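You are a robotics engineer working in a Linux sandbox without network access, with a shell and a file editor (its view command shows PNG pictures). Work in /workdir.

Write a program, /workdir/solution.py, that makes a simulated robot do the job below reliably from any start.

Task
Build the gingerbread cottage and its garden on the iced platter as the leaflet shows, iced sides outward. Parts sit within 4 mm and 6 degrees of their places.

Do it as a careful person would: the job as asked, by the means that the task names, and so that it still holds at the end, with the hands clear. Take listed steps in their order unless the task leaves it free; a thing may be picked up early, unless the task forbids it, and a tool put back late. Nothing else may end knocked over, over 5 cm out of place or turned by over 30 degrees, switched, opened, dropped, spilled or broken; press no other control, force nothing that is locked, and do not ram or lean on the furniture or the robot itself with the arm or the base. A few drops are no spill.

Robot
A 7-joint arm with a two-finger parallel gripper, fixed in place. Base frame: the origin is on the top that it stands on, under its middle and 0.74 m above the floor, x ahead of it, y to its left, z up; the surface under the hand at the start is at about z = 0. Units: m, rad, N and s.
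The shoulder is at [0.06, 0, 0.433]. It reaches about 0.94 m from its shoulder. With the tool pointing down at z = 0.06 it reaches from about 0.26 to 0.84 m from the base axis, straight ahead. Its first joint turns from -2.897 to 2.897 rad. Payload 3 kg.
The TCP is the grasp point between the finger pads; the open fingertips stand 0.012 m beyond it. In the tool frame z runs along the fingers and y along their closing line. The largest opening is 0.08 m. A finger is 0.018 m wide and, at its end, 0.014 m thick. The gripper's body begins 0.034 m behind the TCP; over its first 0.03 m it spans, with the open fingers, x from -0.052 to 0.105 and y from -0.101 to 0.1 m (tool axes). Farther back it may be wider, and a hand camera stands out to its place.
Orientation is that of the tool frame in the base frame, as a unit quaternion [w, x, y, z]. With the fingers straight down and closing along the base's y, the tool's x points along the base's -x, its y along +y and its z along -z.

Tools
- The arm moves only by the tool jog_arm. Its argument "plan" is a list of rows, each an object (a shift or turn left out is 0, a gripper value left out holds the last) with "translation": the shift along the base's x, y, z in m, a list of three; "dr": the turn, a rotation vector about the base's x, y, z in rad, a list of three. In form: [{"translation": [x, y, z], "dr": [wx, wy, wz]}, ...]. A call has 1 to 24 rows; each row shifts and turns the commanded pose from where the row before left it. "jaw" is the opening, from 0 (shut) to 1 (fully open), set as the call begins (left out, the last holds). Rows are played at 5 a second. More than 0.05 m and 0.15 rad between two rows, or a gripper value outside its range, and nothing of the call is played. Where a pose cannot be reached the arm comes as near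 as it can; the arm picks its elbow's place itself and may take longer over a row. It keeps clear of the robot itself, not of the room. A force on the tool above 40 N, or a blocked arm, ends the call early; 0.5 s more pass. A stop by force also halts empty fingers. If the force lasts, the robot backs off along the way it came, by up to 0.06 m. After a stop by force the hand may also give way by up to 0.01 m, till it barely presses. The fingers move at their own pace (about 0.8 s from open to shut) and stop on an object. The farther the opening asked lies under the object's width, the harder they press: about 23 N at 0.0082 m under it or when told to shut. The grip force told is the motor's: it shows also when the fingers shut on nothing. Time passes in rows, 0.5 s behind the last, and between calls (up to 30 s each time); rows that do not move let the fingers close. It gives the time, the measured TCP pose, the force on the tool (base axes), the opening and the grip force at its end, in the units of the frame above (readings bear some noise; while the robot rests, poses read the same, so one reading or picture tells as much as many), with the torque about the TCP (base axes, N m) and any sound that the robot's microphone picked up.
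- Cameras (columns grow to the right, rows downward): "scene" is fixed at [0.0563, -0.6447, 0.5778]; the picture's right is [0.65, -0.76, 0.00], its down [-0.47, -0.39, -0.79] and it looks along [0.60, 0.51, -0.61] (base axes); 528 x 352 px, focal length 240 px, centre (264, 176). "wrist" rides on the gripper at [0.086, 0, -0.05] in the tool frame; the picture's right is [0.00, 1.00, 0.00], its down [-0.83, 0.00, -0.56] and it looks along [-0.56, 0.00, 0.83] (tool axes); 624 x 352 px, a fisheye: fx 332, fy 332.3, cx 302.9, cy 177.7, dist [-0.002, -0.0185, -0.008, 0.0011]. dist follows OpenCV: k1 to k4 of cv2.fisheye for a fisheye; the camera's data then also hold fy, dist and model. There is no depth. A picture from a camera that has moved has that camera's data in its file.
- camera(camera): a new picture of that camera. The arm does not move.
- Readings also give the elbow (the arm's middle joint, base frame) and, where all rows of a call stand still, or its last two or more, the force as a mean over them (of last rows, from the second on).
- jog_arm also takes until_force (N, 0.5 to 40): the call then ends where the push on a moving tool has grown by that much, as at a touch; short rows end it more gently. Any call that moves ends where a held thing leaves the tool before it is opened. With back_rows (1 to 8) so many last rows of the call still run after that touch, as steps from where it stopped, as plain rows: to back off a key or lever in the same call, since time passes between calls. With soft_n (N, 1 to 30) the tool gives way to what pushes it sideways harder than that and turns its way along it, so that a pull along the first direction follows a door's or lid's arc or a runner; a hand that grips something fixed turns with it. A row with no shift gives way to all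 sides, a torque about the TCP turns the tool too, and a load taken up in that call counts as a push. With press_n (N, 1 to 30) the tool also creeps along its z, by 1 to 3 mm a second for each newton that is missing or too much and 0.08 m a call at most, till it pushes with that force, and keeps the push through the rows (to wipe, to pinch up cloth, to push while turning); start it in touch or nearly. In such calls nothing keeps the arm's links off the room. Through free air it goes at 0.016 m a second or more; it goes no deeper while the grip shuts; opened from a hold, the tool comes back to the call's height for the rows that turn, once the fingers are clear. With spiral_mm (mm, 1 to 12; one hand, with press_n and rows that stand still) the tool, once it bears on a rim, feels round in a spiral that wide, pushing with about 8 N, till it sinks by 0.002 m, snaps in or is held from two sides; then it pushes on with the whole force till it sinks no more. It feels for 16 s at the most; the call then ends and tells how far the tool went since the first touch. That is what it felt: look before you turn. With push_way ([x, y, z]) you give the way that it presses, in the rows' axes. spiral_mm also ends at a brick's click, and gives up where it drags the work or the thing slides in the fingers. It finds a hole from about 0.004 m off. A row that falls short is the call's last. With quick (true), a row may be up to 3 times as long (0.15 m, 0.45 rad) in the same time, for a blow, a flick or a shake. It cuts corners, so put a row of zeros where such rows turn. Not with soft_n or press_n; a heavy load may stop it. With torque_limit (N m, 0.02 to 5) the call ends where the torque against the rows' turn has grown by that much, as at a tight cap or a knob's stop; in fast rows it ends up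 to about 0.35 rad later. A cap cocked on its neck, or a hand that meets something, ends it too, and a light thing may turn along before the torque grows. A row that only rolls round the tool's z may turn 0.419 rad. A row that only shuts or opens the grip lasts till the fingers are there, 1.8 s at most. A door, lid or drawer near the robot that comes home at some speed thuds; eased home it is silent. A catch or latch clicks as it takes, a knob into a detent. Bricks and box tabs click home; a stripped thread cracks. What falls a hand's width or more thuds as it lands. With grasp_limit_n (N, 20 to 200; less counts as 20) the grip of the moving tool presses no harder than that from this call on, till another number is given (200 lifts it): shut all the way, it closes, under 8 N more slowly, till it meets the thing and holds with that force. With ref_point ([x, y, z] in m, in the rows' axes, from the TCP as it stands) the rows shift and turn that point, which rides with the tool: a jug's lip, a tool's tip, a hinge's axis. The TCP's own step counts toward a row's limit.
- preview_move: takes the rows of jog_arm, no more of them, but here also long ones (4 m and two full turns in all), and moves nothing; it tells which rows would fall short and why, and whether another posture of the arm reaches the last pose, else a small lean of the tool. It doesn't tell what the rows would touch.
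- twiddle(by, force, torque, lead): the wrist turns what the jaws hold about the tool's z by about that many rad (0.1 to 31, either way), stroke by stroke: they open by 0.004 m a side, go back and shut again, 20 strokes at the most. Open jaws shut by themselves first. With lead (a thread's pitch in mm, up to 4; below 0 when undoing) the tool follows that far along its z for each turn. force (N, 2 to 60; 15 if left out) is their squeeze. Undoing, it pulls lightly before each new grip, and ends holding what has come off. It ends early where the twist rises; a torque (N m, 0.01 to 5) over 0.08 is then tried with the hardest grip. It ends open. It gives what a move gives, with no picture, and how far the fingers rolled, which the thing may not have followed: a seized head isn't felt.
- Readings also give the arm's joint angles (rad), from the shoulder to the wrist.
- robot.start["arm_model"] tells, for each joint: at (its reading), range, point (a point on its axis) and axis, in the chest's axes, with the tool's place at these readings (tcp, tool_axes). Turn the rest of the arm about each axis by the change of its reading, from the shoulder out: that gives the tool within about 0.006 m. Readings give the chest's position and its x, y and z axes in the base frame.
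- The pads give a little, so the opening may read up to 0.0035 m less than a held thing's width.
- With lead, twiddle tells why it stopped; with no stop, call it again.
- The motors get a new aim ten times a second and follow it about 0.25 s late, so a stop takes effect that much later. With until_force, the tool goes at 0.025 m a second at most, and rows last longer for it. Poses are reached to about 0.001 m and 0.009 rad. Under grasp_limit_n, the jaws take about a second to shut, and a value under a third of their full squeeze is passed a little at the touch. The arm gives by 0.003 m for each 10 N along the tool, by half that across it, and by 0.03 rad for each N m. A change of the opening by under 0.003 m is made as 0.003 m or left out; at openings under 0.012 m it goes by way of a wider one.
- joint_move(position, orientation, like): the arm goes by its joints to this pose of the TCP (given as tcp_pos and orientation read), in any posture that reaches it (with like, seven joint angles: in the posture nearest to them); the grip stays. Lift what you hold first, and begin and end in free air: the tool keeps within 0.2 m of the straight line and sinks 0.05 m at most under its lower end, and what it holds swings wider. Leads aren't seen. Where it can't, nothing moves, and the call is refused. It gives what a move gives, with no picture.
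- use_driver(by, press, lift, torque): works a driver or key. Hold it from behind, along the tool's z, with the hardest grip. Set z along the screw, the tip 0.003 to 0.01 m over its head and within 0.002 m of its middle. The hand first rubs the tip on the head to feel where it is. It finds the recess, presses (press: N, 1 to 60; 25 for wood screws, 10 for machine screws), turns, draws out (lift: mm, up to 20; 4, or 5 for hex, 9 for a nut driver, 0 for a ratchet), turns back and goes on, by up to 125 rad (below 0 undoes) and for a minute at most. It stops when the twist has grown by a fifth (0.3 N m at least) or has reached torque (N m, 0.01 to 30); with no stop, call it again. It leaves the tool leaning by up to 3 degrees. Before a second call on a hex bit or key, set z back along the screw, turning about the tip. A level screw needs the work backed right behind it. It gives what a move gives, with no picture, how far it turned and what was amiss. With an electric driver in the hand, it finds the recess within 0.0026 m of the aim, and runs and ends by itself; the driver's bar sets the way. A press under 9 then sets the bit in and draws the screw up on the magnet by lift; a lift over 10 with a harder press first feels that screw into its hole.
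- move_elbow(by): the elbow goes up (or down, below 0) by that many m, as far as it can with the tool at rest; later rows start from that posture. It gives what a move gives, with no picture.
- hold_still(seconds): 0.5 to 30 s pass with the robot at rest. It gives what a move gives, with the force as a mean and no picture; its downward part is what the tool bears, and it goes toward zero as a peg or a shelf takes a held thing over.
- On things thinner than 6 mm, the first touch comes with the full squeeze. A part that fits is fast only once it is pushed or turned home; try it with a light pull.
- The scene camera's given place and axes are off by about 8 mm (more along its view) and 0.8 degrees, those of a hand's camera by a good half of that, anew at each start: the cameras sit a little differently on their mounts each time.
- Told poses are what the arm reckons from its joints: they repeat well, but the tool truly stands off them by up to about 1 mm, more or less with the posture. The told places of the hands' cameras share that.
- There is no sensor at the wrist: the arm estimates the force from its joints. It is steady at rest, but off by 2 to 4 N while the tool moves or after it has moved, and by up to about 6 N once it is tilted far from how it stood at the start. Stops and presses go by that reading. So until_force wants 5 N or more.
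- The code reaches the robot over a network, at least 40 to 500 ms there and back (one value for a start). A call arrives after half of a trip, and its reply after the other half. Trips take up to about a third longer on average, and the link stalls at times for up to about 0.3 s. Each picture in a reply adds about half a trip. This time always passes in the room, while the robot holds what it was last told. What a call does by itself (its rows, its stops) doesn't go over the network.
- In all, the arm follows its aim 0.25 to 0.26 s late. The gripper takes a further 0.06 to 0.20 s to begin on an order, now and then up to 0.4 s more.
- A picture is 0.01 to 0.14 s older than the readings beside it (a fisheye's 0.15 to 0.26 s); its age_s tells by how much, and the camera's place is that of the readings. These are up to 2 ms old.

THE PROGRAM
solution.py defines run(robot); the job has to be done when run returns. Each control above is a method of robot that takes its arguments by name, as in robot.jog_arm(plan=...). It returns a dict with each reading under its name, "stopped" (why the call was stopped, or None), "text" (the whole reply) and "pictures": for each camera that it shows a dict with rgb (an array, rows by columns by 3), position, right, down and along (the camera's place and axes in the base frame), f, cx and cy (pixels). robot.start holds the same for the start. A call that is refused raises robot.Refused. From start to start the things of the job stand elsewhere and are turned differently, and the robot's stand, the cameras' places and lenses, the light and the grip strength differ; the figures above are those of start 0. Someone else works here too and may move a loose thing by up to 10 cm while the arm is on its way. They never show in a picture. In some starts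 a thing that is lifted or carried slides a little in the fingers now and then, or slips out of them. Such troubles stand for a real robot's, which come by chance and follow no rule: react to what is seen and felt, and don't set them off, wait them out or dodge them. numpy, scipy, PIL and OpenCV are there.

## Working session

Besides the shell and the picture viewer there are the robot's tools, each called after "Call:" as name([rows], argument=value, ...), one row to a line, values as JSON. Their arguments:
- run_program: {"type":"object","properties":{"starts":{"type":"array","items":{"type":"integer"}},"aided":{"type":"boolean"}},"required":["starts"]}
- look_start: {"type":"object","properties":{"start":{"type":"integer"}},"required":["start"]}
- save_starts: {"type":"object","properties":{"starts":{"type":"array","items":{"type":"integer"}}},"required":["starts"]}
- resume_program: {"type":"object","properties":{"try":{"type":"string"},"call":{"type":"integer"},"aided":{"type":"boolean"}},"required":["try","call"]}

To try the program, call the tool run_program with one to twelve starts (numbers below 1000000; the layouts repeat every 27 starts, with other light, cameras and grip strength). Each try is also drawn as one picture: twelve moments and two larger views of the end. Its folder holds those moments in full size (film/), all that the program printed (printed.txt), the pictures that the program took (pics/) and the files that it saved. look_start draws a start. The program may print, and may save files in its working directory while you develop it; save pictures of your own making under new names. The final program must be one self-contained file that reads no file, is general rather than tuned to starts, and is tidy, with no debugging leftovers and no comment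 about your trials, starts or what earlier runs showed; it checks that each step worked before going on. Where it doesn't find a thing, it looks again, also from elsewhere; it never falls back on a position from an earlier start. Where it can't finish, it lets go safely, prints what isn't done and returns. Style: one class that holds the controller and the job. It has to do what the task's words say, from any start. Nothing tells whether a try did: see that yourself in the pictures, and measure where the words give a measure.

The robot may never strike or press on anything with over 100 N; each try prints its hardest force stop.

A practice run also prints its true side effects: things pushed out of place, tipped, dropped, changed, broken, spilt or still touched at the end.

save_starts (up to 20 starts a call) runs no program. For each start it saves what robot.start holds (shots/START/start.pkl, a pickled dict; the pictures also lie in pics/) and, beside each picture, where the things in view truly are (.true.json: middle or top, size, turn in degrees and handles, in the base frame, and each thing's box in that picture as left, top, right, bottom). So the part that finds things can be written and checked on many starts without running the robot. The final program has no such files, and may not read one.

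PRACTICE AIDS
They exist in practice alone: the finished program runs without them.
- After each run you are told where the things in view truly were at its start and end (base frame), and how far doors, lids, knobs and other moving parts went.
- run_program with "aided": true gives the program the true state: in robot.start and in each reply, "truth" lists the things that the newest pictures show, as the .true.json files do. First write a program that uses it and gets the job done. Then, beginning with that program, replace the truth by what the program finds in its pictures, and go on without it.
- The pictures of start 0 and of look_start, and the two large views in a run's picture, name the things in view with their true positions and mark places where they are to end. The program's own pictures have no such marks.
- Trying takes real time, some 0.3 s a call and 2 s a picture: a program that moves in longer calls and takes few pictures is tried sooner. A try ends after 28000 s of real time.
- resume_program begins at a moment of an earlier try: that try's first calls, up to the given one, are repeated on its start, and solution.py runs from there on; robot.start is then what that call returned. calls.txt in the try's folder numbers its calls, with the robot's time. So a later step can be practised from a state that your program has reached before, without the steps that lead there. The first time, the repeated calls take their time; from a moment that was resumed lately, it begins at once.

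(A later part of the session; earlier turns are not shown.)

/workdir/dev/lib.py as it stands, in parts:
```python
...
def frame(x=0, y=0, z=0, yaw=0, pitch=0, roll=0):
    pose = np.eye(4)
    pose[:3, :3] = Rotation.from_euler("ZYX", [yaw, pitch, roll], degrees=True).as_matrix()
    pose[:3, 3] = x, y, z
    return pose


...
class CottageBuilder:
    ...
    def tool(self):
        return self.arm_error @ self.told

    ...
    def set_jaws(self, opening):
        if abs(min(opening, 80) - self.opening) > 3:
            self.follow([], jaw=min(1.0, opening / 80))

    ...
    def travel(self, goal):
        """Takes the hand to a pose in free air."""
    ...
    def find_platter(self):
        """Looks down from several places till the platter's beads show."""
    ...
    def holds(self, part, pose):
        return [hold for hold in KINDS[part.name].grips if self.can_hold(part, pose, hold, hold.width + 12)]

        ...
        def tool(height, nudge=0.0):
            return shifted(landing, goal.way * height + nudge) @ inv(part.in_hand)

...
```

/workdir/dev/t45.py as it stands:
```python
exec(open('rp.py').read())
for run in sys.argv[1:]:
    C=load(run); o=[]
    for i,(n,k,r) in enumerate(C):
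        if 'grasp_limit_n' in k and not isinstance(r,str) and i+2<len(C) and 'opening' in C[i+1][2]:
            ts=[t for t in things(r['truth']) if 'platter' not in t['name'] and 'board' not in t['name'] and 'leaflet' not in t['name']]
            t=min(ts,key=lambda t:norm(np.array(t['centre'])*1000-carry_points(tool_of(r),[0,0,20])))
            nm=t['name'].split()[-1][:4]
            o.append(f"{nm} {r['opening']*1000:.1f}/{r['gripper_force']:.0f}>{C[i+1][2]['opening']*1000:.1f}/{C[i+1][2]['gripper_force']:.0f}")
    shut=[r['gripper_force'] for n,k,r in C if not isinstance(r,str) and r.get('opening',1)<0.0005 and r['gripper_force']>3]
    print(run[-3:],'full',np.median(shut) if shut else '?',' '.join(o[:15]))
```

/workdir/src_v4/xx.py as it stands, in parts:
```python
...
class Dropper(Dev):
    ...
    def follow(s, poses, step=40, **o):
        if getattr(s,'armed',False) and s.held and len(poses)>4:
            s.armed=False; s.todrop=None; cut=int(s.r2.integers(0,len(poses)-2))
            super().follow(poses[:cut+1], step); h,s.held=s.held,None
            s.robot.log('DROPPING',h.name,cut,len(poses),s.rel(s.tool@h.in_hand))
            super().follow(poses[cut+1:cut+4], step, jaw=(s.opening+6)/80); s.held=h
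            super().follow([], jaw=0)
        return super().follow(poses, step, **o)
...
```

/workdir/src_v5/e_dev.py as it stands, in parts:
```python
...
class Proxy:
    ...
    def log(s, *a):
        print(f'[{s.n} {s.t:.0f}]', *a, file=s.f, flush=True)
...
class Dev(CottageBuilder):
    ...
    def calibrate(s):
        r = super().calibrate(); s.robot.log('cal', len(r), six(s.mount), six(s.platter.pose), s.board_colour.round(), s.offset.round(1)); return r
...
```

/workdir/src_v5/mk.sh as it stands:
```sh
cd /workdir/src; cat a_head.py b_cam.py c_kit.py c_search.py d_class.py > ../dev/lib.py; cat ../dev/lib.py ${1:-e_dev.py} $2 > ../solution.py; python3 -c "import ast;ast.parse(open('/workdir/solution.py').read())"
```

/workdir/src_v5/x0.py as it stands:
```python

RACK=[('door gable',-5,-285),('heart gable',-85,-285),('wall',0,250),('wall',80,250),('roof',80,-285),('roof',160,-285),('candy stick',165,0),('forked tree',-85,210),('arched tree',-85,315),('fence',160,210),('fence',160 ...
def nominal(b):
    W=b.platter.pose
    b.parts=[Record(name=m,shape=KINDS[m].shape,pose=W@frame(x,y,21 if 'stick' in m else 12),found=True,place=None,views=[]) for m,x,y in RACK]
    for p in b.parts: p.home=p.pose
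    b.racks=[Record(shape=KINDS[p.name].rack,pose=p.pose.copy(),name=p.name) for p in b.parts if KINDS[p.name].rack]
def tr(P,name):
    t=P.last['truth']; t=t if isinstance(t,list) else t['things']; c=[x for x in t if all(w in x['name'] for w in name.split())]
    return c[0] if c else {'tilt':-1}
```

```bash
cd /workdir/dev; OMP_NUM_THREADS=1 python3 t45.py 030_start108 030_start109 030_start110 030_start112 030_start115 030_start117 030_start119 030_start120 030_start122 030_start130 030_start131 2>&1 | head -40; cat ../src/x5.py; cat ../runs/022*/log.txt | head -60
```

```text
108 full ? gabl 7.6/23>7.6/23 gabl 7.6/17>7.6/17 wall 7.0/22>7.0/22
109 full 3.5 gabl 6.7/28>6.7/27 gabl 6.7/29>6.7/28 wall 6.2/26>6.2/25 wall 6.0/19>6.0/19 wall 6.0/19>6.0/18 wall 5.5/18>0.0/29 wall 5.5/19>5.5/19 roof 7.0/28>7.0/28 roof 6.7/27>6.7/27 stic 10.8/18>10.8/19 tree 7.2/29>7.2/28 tree 7.2/29>7.2/28 fenc 6.5/26>6.5/26 fenc 6.7/26>6.5/25 loll 5.3/17>5.3/18
110 full 28.35 gabl 5.7/18>5.7/18 gabl 6.5/23>6.5/23 wall 6.3/24>6.3/24 wall 7.0/18>7.0/18 roof 7.3/21>7.0/21 wall 5.5/17>5.5/18 wall 7.0/18>7.0/19 gabl 5.0/17>5.0/18 wall 6.0/18>6.0/19 wall 5.5/18>5.5/18 wall 5.0/18>5.0/18 wall 5.0/18>5.0/19
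112 full ? gabl 7.6/21>7.6/21 gabl 7.6/21>7.6/21 wall 7.2/20>7.0/21 wall 7.4/21>7.4/21 roof 6.8/21>6.8/21 roof 7.2/21>7.2/21
115 full 24.9 gabl 7.1/24>7.1/25 gabl 7.1/20>7.1/20 wall 6.9/22>6.9/23 wall 7.3/23>7.3/23 roof 7.3/26>7.3/26 roof 7.1/20>7.1/19 stic 10.7/20>10.7/19 tree 7.3/24>7.3/23 tree 7.6/21>7.6/21 fenc 7.1/19>7.1/18 fenc 6.9/24>6.9/24 loll 6.7/22>6.7/22 loll 6.5/23>6.5/23 loll 6.3/20>6.3/20
117 full 12.4 gabl 7.3/19>7.2/19 gabl 7.4/19>7.4/19 gabl 7.0/20>7.0/20 wall 7.2/19>7.2/18 wall 7.2/19>7.2/19 roof 7.4/19>7.4/19 roof 6.8/20>6.7/20 stic 10.9/20>10.9/20 tree 7.4/19>7.4/19 tree 7.4/20>7.4/19 fenc 7.4/18>7.4/20 fenc 7.0/20>7.0/21 loll 6.2/21>6.0/21 loll 21.0/16>20.9/17 loll 5.9/22>5.9/22
119 full 28.75 gabl 6.7/30>6.7/30 gabl 6.7/32>6.7/32 wall 7.3/20>7.3/19 wall 6.2/32>6.2/32 roof 7.0/34>7.0/34 roof 7.0/33>7.0/32 stic 10.9/20>10.9/20 tree 6.2/32>6.2/32 tree 7.0/34>7.0/34 fenc 6.7/31>6.7/31 fenc 7.6/20>7.6/21 stic 10.9/21>10.9/22
120 full ? gabl 6.1/28>6.1/28 gabl 7.0/25>7.0/25 wall 6.6/28>6.6/27 wall 6.3/27>6.3/28 roof 6.8/27>6.8/27 roof 7.0/29>7.0/29 stic 10.9/18>10.9/19 tree 6.0/26>6.0/26 tree 6.6/25>6.6/25 fenc 7.0/24>7.0/24 fenc 6.6/28>6.6/27 loll 6.0/19>6.0/19 loll 6.1/28>6.1/28
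122 full 20.0 gabl 6.9/20>6.9/20 gabl 7.1/21>7.1/20 wall 7.6/21>7.6/21 wall 7.6/22>7.6/22 roof 7.3/21>7.3/21 roof 7.6/22>7.6/21 stic 10.9/17>10.9/17 tree 7.6/21>7.6/22 tree 7.6/21>7.6/21 fenc 7.1/20>7.1/20 fenc 6.7/21>6.7/20 loll 6.5/20>6.5/19 loll 22.3/16>22.3/15 loll 21.8/16>21.8/16 loll 6.3/23>6.3/22
130 full 26.3 gabl 7.3/25>7.3/26 gabl 7.6/21>7.6/22 wall 6.9/26>6.9/26 wall 7.1/25>7.1/24 roof 7.1/22>7.1/21 roof 7.3/22>7.3/23 stic 10.9/18>10.9/17 tree 7.3/25>7.3/25 tree 6.9/26>6.9/26 fenc 6.7/24>6.7/24 fenc 6.4/22>6.4/22 loll 6.7/25>6.7/24 loll 22.7/18>22.7/18 loll 6.7/23>6.7/23 loll 6.4/23>6.4/23
131 full ? gabl 7.3/25>7.3/24 gabl 7.3/17>7.3/17 wall 7.5/19>7.5/18 gabl 66.1/16>66.1/16 gabl 66.1/16>66.1/16 gabl 65.8/17>65.7/17 gabl 66.0/16>66.0/16 gabl 65.8/16>65.8/16 gabl 65.8/16>65.8/16 gabl 65.8/16>65.8/17 gabl 66.1/16>65.8/17 gabl 66.0/17>66.0/16 gabl 65.8/17>65.8/16 gabl 66.1/16>66.1/16 gabl 65.8/17>65.8/17

def run(robot):
    np.set_printoptions(suppress=True, linewidth=200); P = Proxy(robot); b = Dev(P)
    try:
        b.find_platter(); b.calibrate(); nominal(b); b.parts[0].found=False; b.parts[0].pose=b.platter.pose@frame(13,-70,50)
        del LEAFLET[1:]
        b.assemble()
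    except BaseException: P.log(traceback.format_exc()); print('EXC')
    P.log('end')
[21 38] cal 5 [ 6.5 -0.4 -2.4 -0.2 -0.1 -0.1] [519.4 234.8  -0.1   0.   -0.    0.1] [79. 83. 65.] [-1.  -0.6 -0.5]
[21 38] plan yellow lollipop grip [ 0.  0. 57.] [ 0.  0. -1.] [1. 0. 0.] goal [60. 75. 24. -0. -0.  0.] 0.4
[29 51]  meas yellow lollipop [  0.6 360.3  12.9  -0.   -0.   -0.1] d [ 0.6  0.3  0.9 -0.  -0.  -0.1] 83 0.78 arm [-0.3  0.1 -0.1] true [  1. 360.  46.] y90.0 t0
[22 32] cal 5 [ 3.1 -5.   8.  -0.1 -0.   0. ] [520.6 236.   -0.    0.   -0.   -0. ] [ 94. 103.  77.] [ 0.1  0.9 -0.7]
[22 32] plan yellow lollipop grip [ 0.  0. 57.] [ 0.  0. -1.] [1. 0. 0.] goal [60. 75. 24.  0. -0.  0.] 0.4
[30 44]  meas yellow lollipop [  0.5 359.8  12.6  -0.6  -0.7   0.1] d [ 0.5 -0.2  0.6 -0.6 -0.7  0.1] 89 0.79 arm [ 0.4  0.5 -0.2] true [ -1. 359.  46.] y90.0 t0
[37 61] STOP jog_arm stopped in row 9: the held thing left the tool; the commanded pose is now the measured one [-0.5, 2.5, -1.2] []
[37 61] TROUBLE Dropped()
[37 61] plan pink lollipop grip [ 0.  0. 57.] [ 0.    0.26 -0.97] [1. 0. 0.] goal [ 40. 118.  24.   0.  -0.   0.] 0.7
[43 72]  meas pink lollipop [ 79.4 360.   11.7   0.1   0.1   0.5] d [-0.6  0.  -0.3  0.1  0.1  0.5] 78 0.72 arm [-0.1 -0.1  0.3] true [ 79. 359.  46.] y90.0 t0
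[21 31] cal 5 [  3.8   0.4 -10.8   0.1  -0.   -0.1] [519.4 186.1  -0.2   0.   -0.    0. ] [77. 86. 72.] [-0.6  0.8 -0.5]
[21 31] plan yellow lollipop grip [ 0.  0. 57.] [ 0.  0. -1.] [1. 0. 0.] goal [60. 75. 24.  0. -0. -0.] 0.4
[27 40]  meas yellow lollipop [  0.  360.5  12.2   0.5   0.1  -0.1] d [ 0.   0.5  0.2  0.5  0.1 -0.1] 98 0.82 arm [ 0.  -0.1  0.1] true [  1. 359.  46.] y90.0 t0
[30 46] STOP jog_arm stopped in row 3: the held thing left the tool; the commanded pose is now the measured one [0.1, -0.3, 1.0] []
[32 49]  GRIPF 34.8
[21 43] cal 5 [-1.1 -2.1 -5.8 -0.   0.1  0.1] [519.6 234.4  -0.1   0.   -0.   -0. ] [76. 82. 64.] [-0.1 -0.7 -0.7]
[21 43] plan yellow lollipop grip [ 0.  0. 57.] [ 0.  0. -1.] [1. 0. 0.] goal [60. 75. 24. -0. -0. -0.] 0.3
[29 58]  meas yellow lollipop [ -0.1 360.1  12.1   0.1   0.   -0.1] d [-0.1  0.1  0.1  0.1  0.  -0.1] 97 0.85 arm [ 0.1 -0.  -0.1] true [  0. 361.  46.] y90.0 t0
[34 72]  GRIPF 24.3
[35 74] STOP jog_arm stopped in row 9: the held thing left the tool; the commanded pose is now the measured one [0.6, 1.0, 0.4] []
[35 74] TROUBLE Dropped()
[35 74] plan pink lollipop grip [ 0.  0. 57.] [ 0.    0.26 -0.97] [1. 0. 0.] goal [ 40. 118.  24.  -0.  -0.  -0.] 0.6
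[41 93]  meas pink lollipop [ 80.2 360.4  12.8   0.5  -0.3  -0. ] d [ 0.2  0.4  0.8  0.5 -0.3 -0. ] 90 0.81 arm [-0.3 -0.1 -0. ] true [ 80. 361.  46.] y90.0 t0
[46 106] STOP jog_arm stopped in row 2: the held thing left the tool; the commanded pose is now the measured one [-1.8, 2.1, 0.0] []
[47 108]  GRIPF 29.7
[21 33] cal 5 [  0.3  -0.4 -10.   -0.1   0.6   0.2] [521.1 186.2  -0.1  -0.   -0.   -0.1] [69. 72. 56.] [ 0.5  0.4 -0.2]
[21 33] plan yellow lollipop grip [ 0.  0. 57.] [ 0.  0. -1.] [1. 0. 0.] goal [60. 75. 24. -0.  0.  0.] 0.4
[27 42]  meas yellow lollipop [ -1.4 360.2  11.3   0.5   0.1   0.1] d [-1.4  0.2 -0.7  0.5  0.1  0.1] 103 0.86 arm [ 0.2 -0.   0.1] true [ -2. 359.  46.] y90.0 t0
[21 40] cal 5 [ 0.2 -1.1  0.4  0.1  0.2  0. ] [470.2 233.5  -0.1  -0.   -0.   -0.1] [67. 75. 60.] [-0.3 -0.6 -0.1]
[21 40] plan yellow lollipop grip [ 0.  0. 57.] [ 0.  0. -1.] [1. 0. 0.] goal [60. 75. 24. -0.  0.  0.] 0.4
[27 50]  meas yellow lollipop [  0.  360.9  11.8   0.3  -0.1   0.1] d [ 0.   0.9 -0.2  0.3 -0.1  0.1] 101 0.86 arm [ 0.1 -0.1  0.1] true [ -1. 362.  46.] y90.0 t0
[21 32] cal 5 [-0.1 -2.   4.7  0.4 -0.  -0.1] [469.8 234.   -0.1  -0.   -0.   -0.3] [81. 96. 79.] [-0.3 -0.9 -0.4]
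[21 32] plan yellow lollipop grip [ 0.  0. 57.] [ 0.  0. -1.] [1. 0. 0.] goal [60. 75. 24.  0. -0. -0.] 0.4
[27 41]  meas yellow lollipop [ -2.  359.8  12.    0.2  -0.    0. ] d [-2.  -0.2 -0.   0.2 -0.   0. ] 92 0.78 arm [0.2 0.1 0. ] true [ -2. 361.  46.] y90.0 t0
[30 48] STOP jog_arm stopped in row 3: the held thing left the tool; the commanded pose is now the measured one [0.0, -0.5, 2.1] []
[32 51]  GRIPF 23.2
[21 35] cal 5 [ 4.7  2.7 -4.1  0.   0.2  0. ] [497.8 -96.1  -0.2  -0.   -0.  -44.9] [72. 76. 58.] [-0.8  0.3 -0.5]
[21 35] plan yellow lollipop grip [ 0.  0. 57.] [ 0.  0. -1.] [1. 0. 0.] goal [60. 75. 24. -0.  0. -0.] 0.4
[27 44]  meas yellow lollipop [ -0.6 361.4  11.6   0.3  -0.   -0.3] d [-0.6  1.4 -0.4  0.3 -0.  -0.3] 102 0.87 arm [ 0.  -0.3  0.2] true [  1. 361.  46.] y45.0 t0
[21 34] cal 5 [-2.  -0.8  2.4  0.   0.1  0.3] [469.9 286.1  -0.1   0.   -0.    0.1] [107. 114.  94.] [-0.6  0.6 -0.7]
[21 34] plan yellow lollipop grip [ 0.  0. 57.] [ 0.  0. -1.] [1. 0. 0.] goal [60. 75. 24.  0. -0. -0.] 0.4
[27 42]  meas yellow lollipop [  0.3 361.5  12.3   1.4   0.1  -0.1] d [ 0.3  1.5  0.3  1.4  0.1 -0.1] 69 0.58 arm [-0.2 -0.1  0. ] true [  1. 359.  46.] y90.0 t0
```

```bash
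cd /workdir; cat > src/x8.py <<'EOF'

def run(robot):
    np.set_printoptions(suppress=True, linewidth=200); P = Proxy(robot); b = Dev(P)
    b.find_platter(); b.calibrate(); nominal(b); rng=np.random.default_rng(int(abs(b.mount[0,3])*1e4))
    modes=[(26,0,20),(13,0,20),(13,6.6,20),(13,5.6,20),(13,4,20),(13,6.6,200),(13,5.6,200),(26,6.6,20),(26,5,20),(20,6.2,200)]
    order=rng.permutation(len(modes))
    for k,i in enumerate([0,1,4,5,2,3,7,8,9,10]):
        part=b.parts[i]; pre,ask,lim=modes[order[k]]
        try:
            hold=b.holds(part,part.pose)[0]; tool=part.pose@hold.pose
            b.set_jaws(26); b.travel(tool@frame(z=-35)); b.follow([tool],5,until_force=10); out=[]
            for n in range(6):
                b.follow([],jaw=pre/80); b.follow([],jaw=ask/80,grasp_limit_n=lim); o=(b.opening,b.squeeze); b.follow([])
                out.append(f"{o[0]:.1f}/{o[1]:.0f}>{b.opening:.1f}/{b.squeeze:.0f}")
                if b.opening<5.6: break
            P.log('MODE',pre,ask,lim,part.name[:6],' '.join(out))
            b.follow([],jaw=20/80); b.follow([tool@frame(z=-35)],8)
        except (Stuck,Dropped,IndexError) as e: P.log('TROUBLE',repr(e))
EOF
cat src/x0.py src/x8.py > src/xx.py; sh src/mk.sh e_dev.py xx.py; cd dev; cat t43.py | head -30; OMP_NUM_THREADS=1 python3 t43.py 030_start108 030_start109 030_start110 030_start112 030_start115 030_start117 030_start119 030_start120 030_start122 030_start130 030_start131 | head -50
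```

```text
exec(open('rp.py').read())
# in-hand truth through all carries of a run: part centre in the tool frame from grip to release
for run in sys.argv[1:]:
    C=load(run); W=WOF(run); print('==',run); cur=None
    for i,(n,k,r) in enumerate(C):
        if isinstance(r,str) or 'tcp_pos' not in r or 'truth' not in r: continue
        T=tool_of(r); holding=r['gripper_force']>5 and r['opening']>0.002
        if k.get('jaw',1)==0 and 'grasp_limit_n' in k and holding:
            ts=[t for t in things(r['truth']) if 'platter' not in t['name'] and 'board' not in t['name'] and 'leaflet' not in t['name']]
            t=min(ts,key=lambda t:norm(np.array(t['centre'])*1000-carry_points(T,[0,0,20]))); cur=dict(name=t['name'],i=i,rows=[],f=r['gripper_force'])
        if cur and holding:
            c=[t for t in things(r['truth']) if t['name']==cur['name']]
            if c:
                t=min(c,key=lambda t:norm(np.array(t['centre'])*1000-carry_points(T,[0,0,20])))
                cur['rows'].append((i,carry_points(inv(T),np.array(t['centre'])*1000),bool(r['stopped'])))
        elif cur:
            P=np.array([x[1] for x in cur['rows']]); d=P-P[0]; j=np.flatnonzero(norm(d,axis=1)>2.2)
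            if len(j) or (r['stopped'] and 'left' in r['stopped']):
                print(cur['i'],i,cur['name'][-12:],cur['f'],'DROP' if r['stopped'] and 'left' in r['stopped'] else '',' '.join(f"{x[0]}{'S' if x[2] else ''}:{np.round(x[1]-P[0]).astype(int)}" for x in cur['rows'][1:9]))
            cur=None
        if i>700: break
== 030_start108
115 117 erbread wall 21.5 DROP 116:[ 0 -1  0]
== 030_start109
158 190 erbread wall 18.9  159:[0 0 0] 160:[0 0 0] 161:[1 0 0] 163:[0 0 0] 164:[0 0 4] 165:[0 0 4] 166S:[1 0 3] 167:[1 0 3]
231 232 erbread wall 18.1 DROP 
== 030_start110
181 184 erbread roof 21.2 DROP 182:[0 0 1] 183:[-28  -1  12]
== 030_start112
213 221 erbread roof 21.2  214:[0 0 0] 215:[-40   1   8] 216:[-41   1   8] 218:[-41   0   9] 219:[-40   4   8] 220S:[-40   3   9]
== 030_start115
== 030_start117
89 91  heart gable 19.2 DROP 90:[ 0  0 14]
== 030_start119
354 356 rbread fence 20.4 DROP 355:[ 0 -1  0]
== 030_start120
120 129 erbread wall 27.6  121:[0 0 0] 122:[ 1 -1  0] 123:[ 0 -2  0] 125:[ 0 -1  0] 126:[ 0 -1  0] 127:[ 0 -1  1] 128:[ 1 -2  1]
182 190 erbread roof 27.2  183:[0 0 1] 184:[2 0 1] 185:[2 1 2] 187:[2 1 1] 188:[1 1 1] 189:[2 1 1]
240 246  candy stick 18.2  241:[ 0  0 -1] 242:[ 2 -2  0] 244:[ 2 -1  0] 245:[ 1 -1  0]
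264 271 erbread tree 25.6  265:[-1  0  1] 266:[-2  0  1] 267:[-2  1  0] 269:[-2  1  0] 270:[-2  1  1]
324 331 rbread fence 23.7  325:[0 0 0] 326:[ 2 -2  0] 327:[ 2 -1  1] 329:[ 2 -1  0] 330:[ 2 -1  1]
354 361 rbread fence 28.1  355:[0 1 0] 356:[-1  1  0] 357:[0 2 1] 359:[0 2 1] 360:[-1  2  0]
== 030_start122
== 030_start130
89 96  heart gable 21.4  90:[0 0 0] 91:[ 1 -2  0] 92:[2 0 0] 94:[ 2 -1  1] 95:[1 0 0]
265 272 erbread tree 24.7  266:[-1  0  0] 267:[-1  2  1] 268:[-1  2  0] 270:[-1  2  1] 271:[-1  2  1]
== 030_start131
119 148 erbread wall 18.8  120:[0 0 0] 121:[19 -1 12] 122:[20  0 11] 124:[20 -1 12] 125S:[20  1 11] 126:[20  1 11] 127:[20  2 10] 128S:[23  1  8]
391 421 d door gable 17.2  392:[ 0 -1  1] 393:[-1 -1  0] 394:[ 0 -1  0] 396:[ 0 -1  0] 397S:[-1 -1 -1] 398:[ 0 -1  0] 399:[ 0 -1 -1] 400S:[-1 -1 -1]
429 458 d door gable 16.1  430:[0 0 0] 431:[-1  0  1] 432:[-2 -1  1] 434:[-1  0  1] 435S:[-2 -1  0] 436:[-3 -1  0] 437:[-2  0  1] 438S:[-2 -1  0]
502 530 d door gable 15.5  503:[0 0 0] 504:[ 0 -1  0] 506:[0 0 0] 507S:[-1 -1  0] 508:[-1 -1  0] 509:[-1 -1  0] 510S:[-1 -1  0] 511:[-1 -1  0]
538 566 d door gable 16.5  539:[ 0 -1  0] 540:[-1 -1  1] 542:[-1 -1  1] 543S:[-2 -1  1] 544:[-2 -1  1] 545:[-2 -1  1] 546S:[-2 -1  1] 547:[-2 -1  1]
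574 602 d door gable 16.1  575:[0 0 0] 576:[0 0 0] 578:[0 0 0] 579S:[-1 -1  0] 580:[-1 -1  1] 581:[-1  0  1] 582S:[-1 -1  0] 583:[-1 -1  0]
610 638 d door gable 17.0  611:[0 0 0] 612:[0 0 0] 614:[0 0 0] 615S:[ 0 -1  0] 616:[1 0 0] 617:[0 0 0] 618S:[ 0 -1  0] 619:[0 0 0]
646 674 d door gable 16.6  647:[ 0 -1  0] 648:[ 0 -1  0] 650:[-1  0 -1] 651S:[ 0 -1 -1] 652:[-1 -2 -1] 653:[ 0 -1  0] 654S:[-1 -1 -1] 655:[-1 -1  0]
```

Call:
run_program(starts=[109,119,110,117])

```text
start 109: the program ran to its end; ended at 399 s after 225 calls; force stops 0; side effects: none; picture: runs/032_start109/film.png
truly, at the start (base frame, m): gingerbread door gable middle [0.415, 0.05, 0.071], turned 90.0 degrees; gingerbread heart gable middle [0.335, 0.05, 0.071], turned 90.0 degrees; gingerbread wall middle [0.42, 0.585, 0.045], turned 90.0 degrees; gingerbread wall middle [0.5, 0.585, 0.045], turned 90.0 degrees; gingerbread roof middle [0.5, 0.05, 0.053], turned 90.0 degrees; gingerbread roof middle [0.58, 0.05, 0.053], turned 90.0 degrees; striped candy stick middle [0.585, 0.335, 0.027], turned 179.0 degrees; forked gingerbread tree middle [0.335, 0.545, 0.056], turned 90.0 degrees; arched gingerbread tree middle [0.335, 0.65, 0.056], turned 90.0 degrees; gingerbread fence middle [0.58, 0.545, 0.031], turned 90.0 degrees; gingerbread fence middle [0.58, 0.65, 0.031], turned 90.0 degrees; yellow flower lollipop middle [0.42, 0.695, 0.046], turned 90.0 degrees; pink flower lollipop middle [0.5, 0.695, 0.046], turned 90.0 degrees; iced platter middle [0.42, 0.335, 0.025], turned 90.0 degrees; green pastry board middle [0.46, 0.335, 0.014], turned 90.0 degrees; gingerbread cottage leaflet middle [0.156, 0.447, 0.133], turned 89.0 degrees
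truly, at the end (base frame, m): gingerbread door gable middle [0.416, 0.05, 0.071], turned 90.0 degrees; gingerbread heart gable middle [0.336, 0.05, 0.071], turned 90.0 degrees; gingerbread wall middle [0.419, 0.585, 0.045], turned 90.0 degrees; gingerbread wall middle [0.499, 0.585, 0.045], turned 90.0 degrees; gingerbread roof middle [0.501, 0.051, 0.053], turned 91.0 degrees; gingerbread roof middle [0.581, 0.051, 0.053], turned 90.0 degrees; striped candy stick middle [0.585, 0.335, 0.027], turned 180.0 degrees; forked gingerbread tree middle [0.334, 0.545, 0.056], turned 90.0 degrees; arched gingerbread tree middle [0.334, 0.65, 0.056], turned 90.0 degrees; gingerbread fence middle [0.579, 0.545, 0.031], turned 90.0 degrees; gingerbread fence middle [0.58, 0.65, 0.031], turned 90.0 degrees; yellow flower lollipop middle [0.42, 0.695, 0.046], turned 90.0 degrees; pink flower lollipop middle [0.5, 0.695, 0.046], turned 90.0 degrees; green pastry board middle [0.46, 0.335, 0.014], turned 90.0 degrees; iced platter middle [0.42, 0.335, 0.025], turned 90.0 degrees; gingerbread cottage leaflet middle [0.156, 0.447, 0.133], turned 89.0 degrees

start 119: the program ran to its end; ended at 401 s after 230 calls; force stops 0; side effects: none; picture: runs/032_start119/film.png
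truly, at the start (base frame, m): gingerbread door gable middle [0.515, -0.1, 0.071], turned 90.0 degrees; gingerbread heart gable middle [0.435, -0.1, 0.071], turned 90.0 degrees; gingerbread wall middle [0.52, 0.435, 0.045], turned 90.0 degrees; gingerbread wall middle [0.6, 0.435, 0.045], turned 90.0 degrees; gingerbread roof middle [0.6, -0.1, 0.053], turned 90.0 degrees; gingerbread roof middle [0.68, -0.1, 0.053], turned 90.0 degrees; striped candy stick middle [0.685, 0.185, 0.027], turned 179.0 degrees; forked gingerbread tree middle [0.435, 0.395, 0.056], turned 90.0 degrees; arched gingerbread tree middle [0.435, 0.5, 0.056], turned 90.0 degrees; gingerbread fence middle [0.68, 0.395, 0.031], turned 90.0 degrees; gingerbread fence middle [0.68, 0.5, 0.031], turned 90.0 degrees; yellow flower lollipop middle [0.52, 0.545, 0.046], turned 90.0 degrees; pink flower lollipop middle [0.6, 0.545, 0.046], turned 90.0 degrees; gingerbread cottage leaflet middle [0.244, 0.232, 0.133], turned 92.0 degrees; iced platter middle [0.52, 0.185, 0.025], turned 90.0 degrees; yellow t-shirt middle [0.042, 0.345, 0.032], its own corners (two of the hem, then the upper outer ends) [[0.103, 0.348, 0.002], [0.049, 0.342, 0.001], [0.008, 0.446, 0.001], [0.092, 0.267, 0.001]], the middle of its top edge [-0.041, 0.354, 0.003], 19% lying open
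truly, at the end (base frame, m): gingerbread door gable middle [0.516, -0.1, 0.071], turned 90.0 degrees; gingerbread heart gable middle [0.436, -0.1, 0.071], turned 90.0 degrees; gingerbread wall middle [0.52, 0.435, 0.045], turned 90.0 degrees; gingerbread wall middle [0.6, 0.435, 0.045], turned 90.0 degrees; gingerbread roof middle [0.601, -0.1, 0.053], turned 90.0 degrees; gingerbread roof middle [0.681, -0.1, 0.053], turned 90.0 degrees; striped candy stick middle [0.685, 0.185, 0.027], turned 180.0 degrees; forked gingerbread tree middle [0.436, 0.395, 0.056], turned 90.0 degrees; arched gingerbread tree middle [0.435, 0.5, 0.056], turned 90.0 degrees; gingerbread fence middle [0.681, 0.395, 0.031], turned 90.0 degrees; gingerbread fence middle [0.68, 0.5, 0.031], turned 90.0 degrees; yellow flower lollipop middle [0.52, 0.545, 0.046], turned 90.0 degrees; pink flower lollipop middle [0.6, 0.545, 0.046], turned 90.0 degrees; green pastry board middle [0.56, 0.185, 0.014], turned 90.0 degrees; iced platter middle [0.52, 0.185, 0.025], turned 90.0 degrees; gingerbread cottage leaflet middle [0.244, 0.232, 0.133], turned 92.0 degrees

start 110: the program ran to its end; ended at 334 s after 193 calls; force stops 0; side effects: gc gable0 broken; picture: runs/032_start110/film.png
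truly, at the start (base frame, m): gingerbread door gable middle [0.515, -0.1, 0.071], turned 90.0 degrees; gingerbread heart gable middle [0.435, -0.1, 0.071], turned 90.0 degrees; gingerbread wall middle [0.52, 0.435, 0.045], turned 90.0 degrees; gingerbread wall middle [0.6, 0.435, 0.045], turned 90.0 degrees; gingerbread roof middle [0.6, -0.1, 0.053], turned 90.0 degrees; gingerbread roof middle [0.68, -0.1, 0.053], turned 90.0 degrees; striped candy stick middle [0.685, 0.185, 0.027], turned 179.0 degrees; forked gingerbread tree middle [0.435, 0.395, 0.056], turned 90.0 degrees; arched gingerbread tree middle [0.435, 0.5, 0.056], turned 90.0 degrees; gingerbread fence middle [0.68, 0.395, 0.031], turned 90.0 degrees; gingerbread fence middle [0.68, 0.5, 0.031], turned 90.0 degrees; yellow flower lollipop middle [0.52, 0.545, 0.046], turned 90.0 degrees; pink flower lollipop middle [0.6, 0.545, 0.046], turned 90.0 degrees; gingerbread cottage leaflet middle [0.252, 0.15, 0.133], turned 93.0 degrees; iced platter middle [0.52, 0.185, 0.025], turned 90.0 degrees; green pastry board middle [0.56, 0.185, 0.014], turned 90.0 degrees
truly, at the end (base frame, m): gingerbread door gable middle [0.515, -0.1, 0.071], turned 90.0 degrees; gingerbread heart gable middle [0.434, -0.1, 0.071], turned 90.0 degrees; gingerbread wall middle [0.521, 0.435, 0.045], turned 90.0 degrees; gingerbread wall middle [0.6, 0.435, 0.045], turned 90.0 degrees; gingerbread roof middle [0.6, -0.1, 0.053], turned 90.0 degrees; gingerbread roof middle [0.679, -0.1, 0.053], turned 90.0 degrees; striped candy stick middle [0.685, 0.185, 0.027], turned 180.0 degrees; forked gingerbread tree middle [0.436, 0.395, 0.056], turned 90.0 degrees; arched gingerbread tree middle [0.436, 0.5, 0.056],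 turned 90.0 degrees; gingerbread fence middle [0.68, 0.395, 0.031], turned 90.0 degrees; gingerbread fence middle [0.68, 0.5, 0.031], turned 90.0 degrees; yellow flower lollipop middle [0.52, 0.545, 0.046], turned 90.0 degrees; pink flower lollipop middle [0.6, 0.545, 0.046], turned 90.0 degrees; green pastry board middle [0.56, 0.185, 0.014], turned 90.0 degrees; iced platter middle [0.52, 0.185, 0.025], turned 90.0 degrees

start 117: the program ran to its end; ended at 383 s after 235 calls; force stops 0; side effects: none; picture: runs/032_start117/film.png
truly, at the start (base frame, m): gingerbread door gable middle [0.465, 0.0, 0.071], turned 90.0 degrees; gingerbread heart gable middle [0.385, 0.0, 0.071], turned 90.0 degrees; gingerbread wall middle [0.47, 0.535, 0.045], turned 90.0 degrees; gingerbread wall middle [0.55, 0.535, 0.045], turned 90.0 degrees; gingerbread roof middle [0.55, 0.0, 0.053], turned 90.0 degrees; gingerbread roof middle [0.63, 0.0, 0.053], turned 90.0 degrees; striped candy stick middle [0.635, 0.285, 0.027], turned 179.0 degrees; forked gingerbread tree middle [0.385, 0.495, 0.056], turned 90.0 degrees; arched gingerbread tree middle [0.385, 0.6, 0.056], turned 90.0 degrees; gingerbread fence middle [0.63, 0.495, 0.031], turned 90.0 degrees; gingerbread fence middle [0.63, 0.6, 0.031], turned 90.0 degrees; yellow flower lollipop middle [0.47, 0.645, 0.046], turned 90.0 degrees; pink flower lollipop middle [0.55, 0.645, 0.046], turned 90.0 degrees; iced platter middle [0.47, 0.285, 0.025], turned 90.0 degrees; gingerbread cottage leaflet middle [0.225, 0.223, 0.133], turned 91.0 degrees; green pastry board middle [0.51, 0.285, 0.014], turned 90.0 degrees
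truly, at the end (base frame, m): gingerbread door gable middle [0.466, 0.0, 0.071], turned 90.0 degrees; gingerbread heart gable middle [0.386, 0.0, 0.071], turned 90.0 degrees; gingerbread wall middle [0.469, 0.535, 0.045], turned 90.0 degrees; gingerbread wall middle [0.549, 0.535, 0.045], turned 90.0 degrees; gingerbread roof middle [0.551, 0.0, 0.053], turned 90.0 degrees; gingerbread roof middle [0.631, 0.001, 0.053], turned 90.0 degrees; striped candy stick middle [0.635, 0.285, 0.027], turned 0.0 degrees; forked gingerbread tree middle [0.384, 0.494, 0.056], turned 90.0 degrees; arched gingerbread tree middle [0.384, 0.6, 0.056], turned 90.0 degrees; gingerbread fence middle [0.629, 0.495, 0.031], turned 90.0 degrees; gingerbread fence middle [0.63, 0.6, 0.031], turned 90.0 degrees; yellow flower lollipop middle [0.47, 0.645, 0.046], turned 90.0 degrees; pink flower lollipop middle [0.55, 0.645, 0.046], turned 90.0 degrees; green pastry board middle [0.51, 0.285, 0.014], turned 90.0 degrees; iced platter middle [0.47, 0.285, 0.025], turned 90.0 degrees
```

```bash
cd /workdir; for s in 109 119 110 117; do echo == $s; grep -h "MODE\|TROUBLE" runs/032_start$s/log.txt | cut -d' ' -f4- | sort -k1,1n -k2,2n; done
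```

```text
== 109
IndexError('list index out of range')
13 0 20 roof 6.7/29>6.7/28 6.7/28>6.7/28 6.7/28>6.7/28 6.7/28>6.7/28 6.7/28>6.7/28 7.0/19>7.0/19
13 4 20 heart  7.2/26>7.2/26 6.7/29>6.7/30 6.5/32>6.5/32 6.5/32>6.5/32 6.5/34>6.5/33 6.5/33>6.5/33
13 5.6 200 wall 7.7/8>7.7/8 7.7/8>7.7/9 7.7/9>7.7/9 7.7/9>7.7/8 7.7/9>7.7/9 7.4/8>7.4/9
13 6.6 20 fence 11.5/0>5.5/28
13 6.6 200 wall 7.7/7>7.7/7 6.7/26>6.7/25 7.4/0>7.4/0 7.0/0>7.0/0 6.7/3>6.7/3 6.7/3>6.7/4
20 6.2 200 door g 7.7/6>7.7/6 7.7/7>7.7/9 7.7/8>7.7/9 7.7/9>7.7/9 7.7/9>7.7/9 7.7/9>7.7/9
26 0 20 arched 7.2/27>7.2/27 7.2/17>7.2/18 7.0/30>7.0/31 7.0/32>7.0/32 7.0/26>7.0/27 7.0/31>7.0/31
26 5 20 roof 7.0/27>7.0/27 6.5/30>6.5/29 6.5/28>6.5/28 6.5/27>6.5/28 6.5/29>6.5/29 6.5/28>6.5/28
26 6.6 20 forked 7.2/28>7.2/28 7.7/4>7.7/4 7.2/29>7.2/29 7.4/4>7.4/4 7.2/29>7.2/29 7.4/4>7.4/4
== 119
IndexError('list index out of range')
13 0 20 forked 7.6/18>7.6/19 7.6/18>7.6/18 7.3/22>7.3/23 6.7/26>6.7/26 6.2/22>6.2/22 5.6/22>5.6/22
13 4 20 heart  6.7/32>6.7/32 6.2/38>6.2/37 6.2/39>6.2/39 5.9/40>5.9/40 6.2/15>6.2/13 6.2/14>6.2/14
13 5.6 20 fence 6.2/30>6.2/29 7.0/8>7.0/8 11.8/0>7.0/8 7.0/7>7.0/7 6.4/22>6.4/22 7.6/0>7.0/6
13 5.6 200 roof 6.7/33>6.7/33 7.0/6>7.0/7 6.4/36>6.4/36 6.7/8>6.7/8 7.0/5>7.0/5 6.4/38>6.4/37
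13 6.6 20 roof 7.3/30>7.3/30 7.0/33>7.0/32 8.1/0>8.1/0 8.1/0>8.1/0 7.0/35>7.0/35 7.8/0>7.8/0
13 6.6 200 arched 7.0/32>7.0/33 7.3/6>7.3/6 7.0/35>7.0/35 7.3/6>7.3/7 7.3/4>7.3/4 7.3/3>7.3/4
26 0 20 wall 6.7/21>6.7/21 5.9/21>5.9/22 5.3/22>5.3/22
26 5 20 door g 6.7/32>6.7/32 6.2/37>6.2/36 6.4/9>6.4/8 6.4/8>6.4/7 6.2/39>6.2/38 6.2/7>6.2/6
26 6.6 20 wall 9.2/0>8.4/0 11.2/0>6.7/1 7.3/0>7.3/0 8.7/0>7.3/0 7.6/0>7.6/0 6.4/3>6.4/4
== 110
IndexError('list index out of range')
13 0 20 wall 6.0/21>6.0/22 6.3/18>6.3/18 6.3/20>6.3/20 6.3/18>6.3/18 6.3/20>6.0/20 6.3/20>6.0/20
13 4 20 heart  6.5/23>6.5/23 6.0/14>6.0/15 5.5/11>5.5/11
13 5.6 20 forked 6.3/26>6.3/26 6.5/6>6.5/6 8.0/0>6.0/31 6.0/4>6.0/3 6.5/0>6.5/0 7.0/0>7.0/0
13 5.6 200 wall 6.3/25>6.3/25 5.0/30>5.0/29
13 6.6 200 arched 11.5/0>7.0/3 7.0/4>7.0/4 7.0/4>7.0/5 7.0/5>7.0/4 7.0/4>7.0/5 7.0/4>7.0/4
20 6.2 200 fence 7.5/7>7.5/6 11.0/0>5.0/28
26 0 20 roof 6.5/26>6.5/26 6.3/29>6.3/28 6.0/19>6.0/19 6.0/19>6.0/18 6.0/18>6.0/18 6.0/18>6.0/18
26 5 20 door g 6.0/23>6.0/24 5.5/4>4.5/37
26 6.6 20 roof 7.7/6>7.7/6 7.0/26>7.0/27 7.3/4>7.3/4 11.8/0>7.3/0 7.0/1>7.0/1 7.0/3>7.0/4
== 117
IndexError('list index out of range')
13 0 20 arched 7.4/19>7.4/19 7.4/20>7.4/19 7.4/19>7.4/20 7.4/20>7.4/19 7.4/19>7.4/19 7.4/19>7.4/20
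13 4 20 fence 7.1/17>7.1/18 7.1/18>7.1/18 7.1/18>7.1/18 7.1/17>7.1/17 7.1/18>7.1/18 7.1/18>7.1/18
13 5.6 20 wall 7.1/18>7.1/18 6.8/17>6.8/18 6.7/19>6.7/18 7.2/4>7.2/4 6.6/17>6.6/17 7.2/5>7.2/5
13 5.6 200 roof 7.2/18>7.2/18 7.2/18>7.2/18 7.2/17>7.2/18 7.2/18>7.2/18 7.2/18>7.2/19 7.2/18>7.2/18
13 6.6 200 door g 7.4/16>7.4/16 7.4/17>7.4/18 7.4/17>7.4/18 7.4/18>7.4/17 7.4/17>7.4/18 7.4/17>7.4/17
20 6.2 200 roof 7.4/16>7.4/16 7.4/17>7.4/18 7.4/16>7.4/16 7.4/16>7.4/17 7.4/17>7.4/17 7.4/17>7.4/17
26 0 20 wall 7.1/18>6.6/20 6.6/19>6.6/19 6.6/20>6.6/20 6.6/21>6.6/21 6.4/21>6.4/21 6.5/19>6.5/19
26 5 20 forked 7.4/19>7.4/18 7.4/19>7.4/19 7.4/18>7.4/17 7.6/11>7.6/11 7.4/18>7.4/19 7.6/11>7.6/12
26 6.6 20 heart  7.4/17>7.4/17 7.8/5>7.8/5 7.4/17>7.4/16 7.4/17>7.4/17 7.4/16>7.4/17 7.4/17>7.4/16
```

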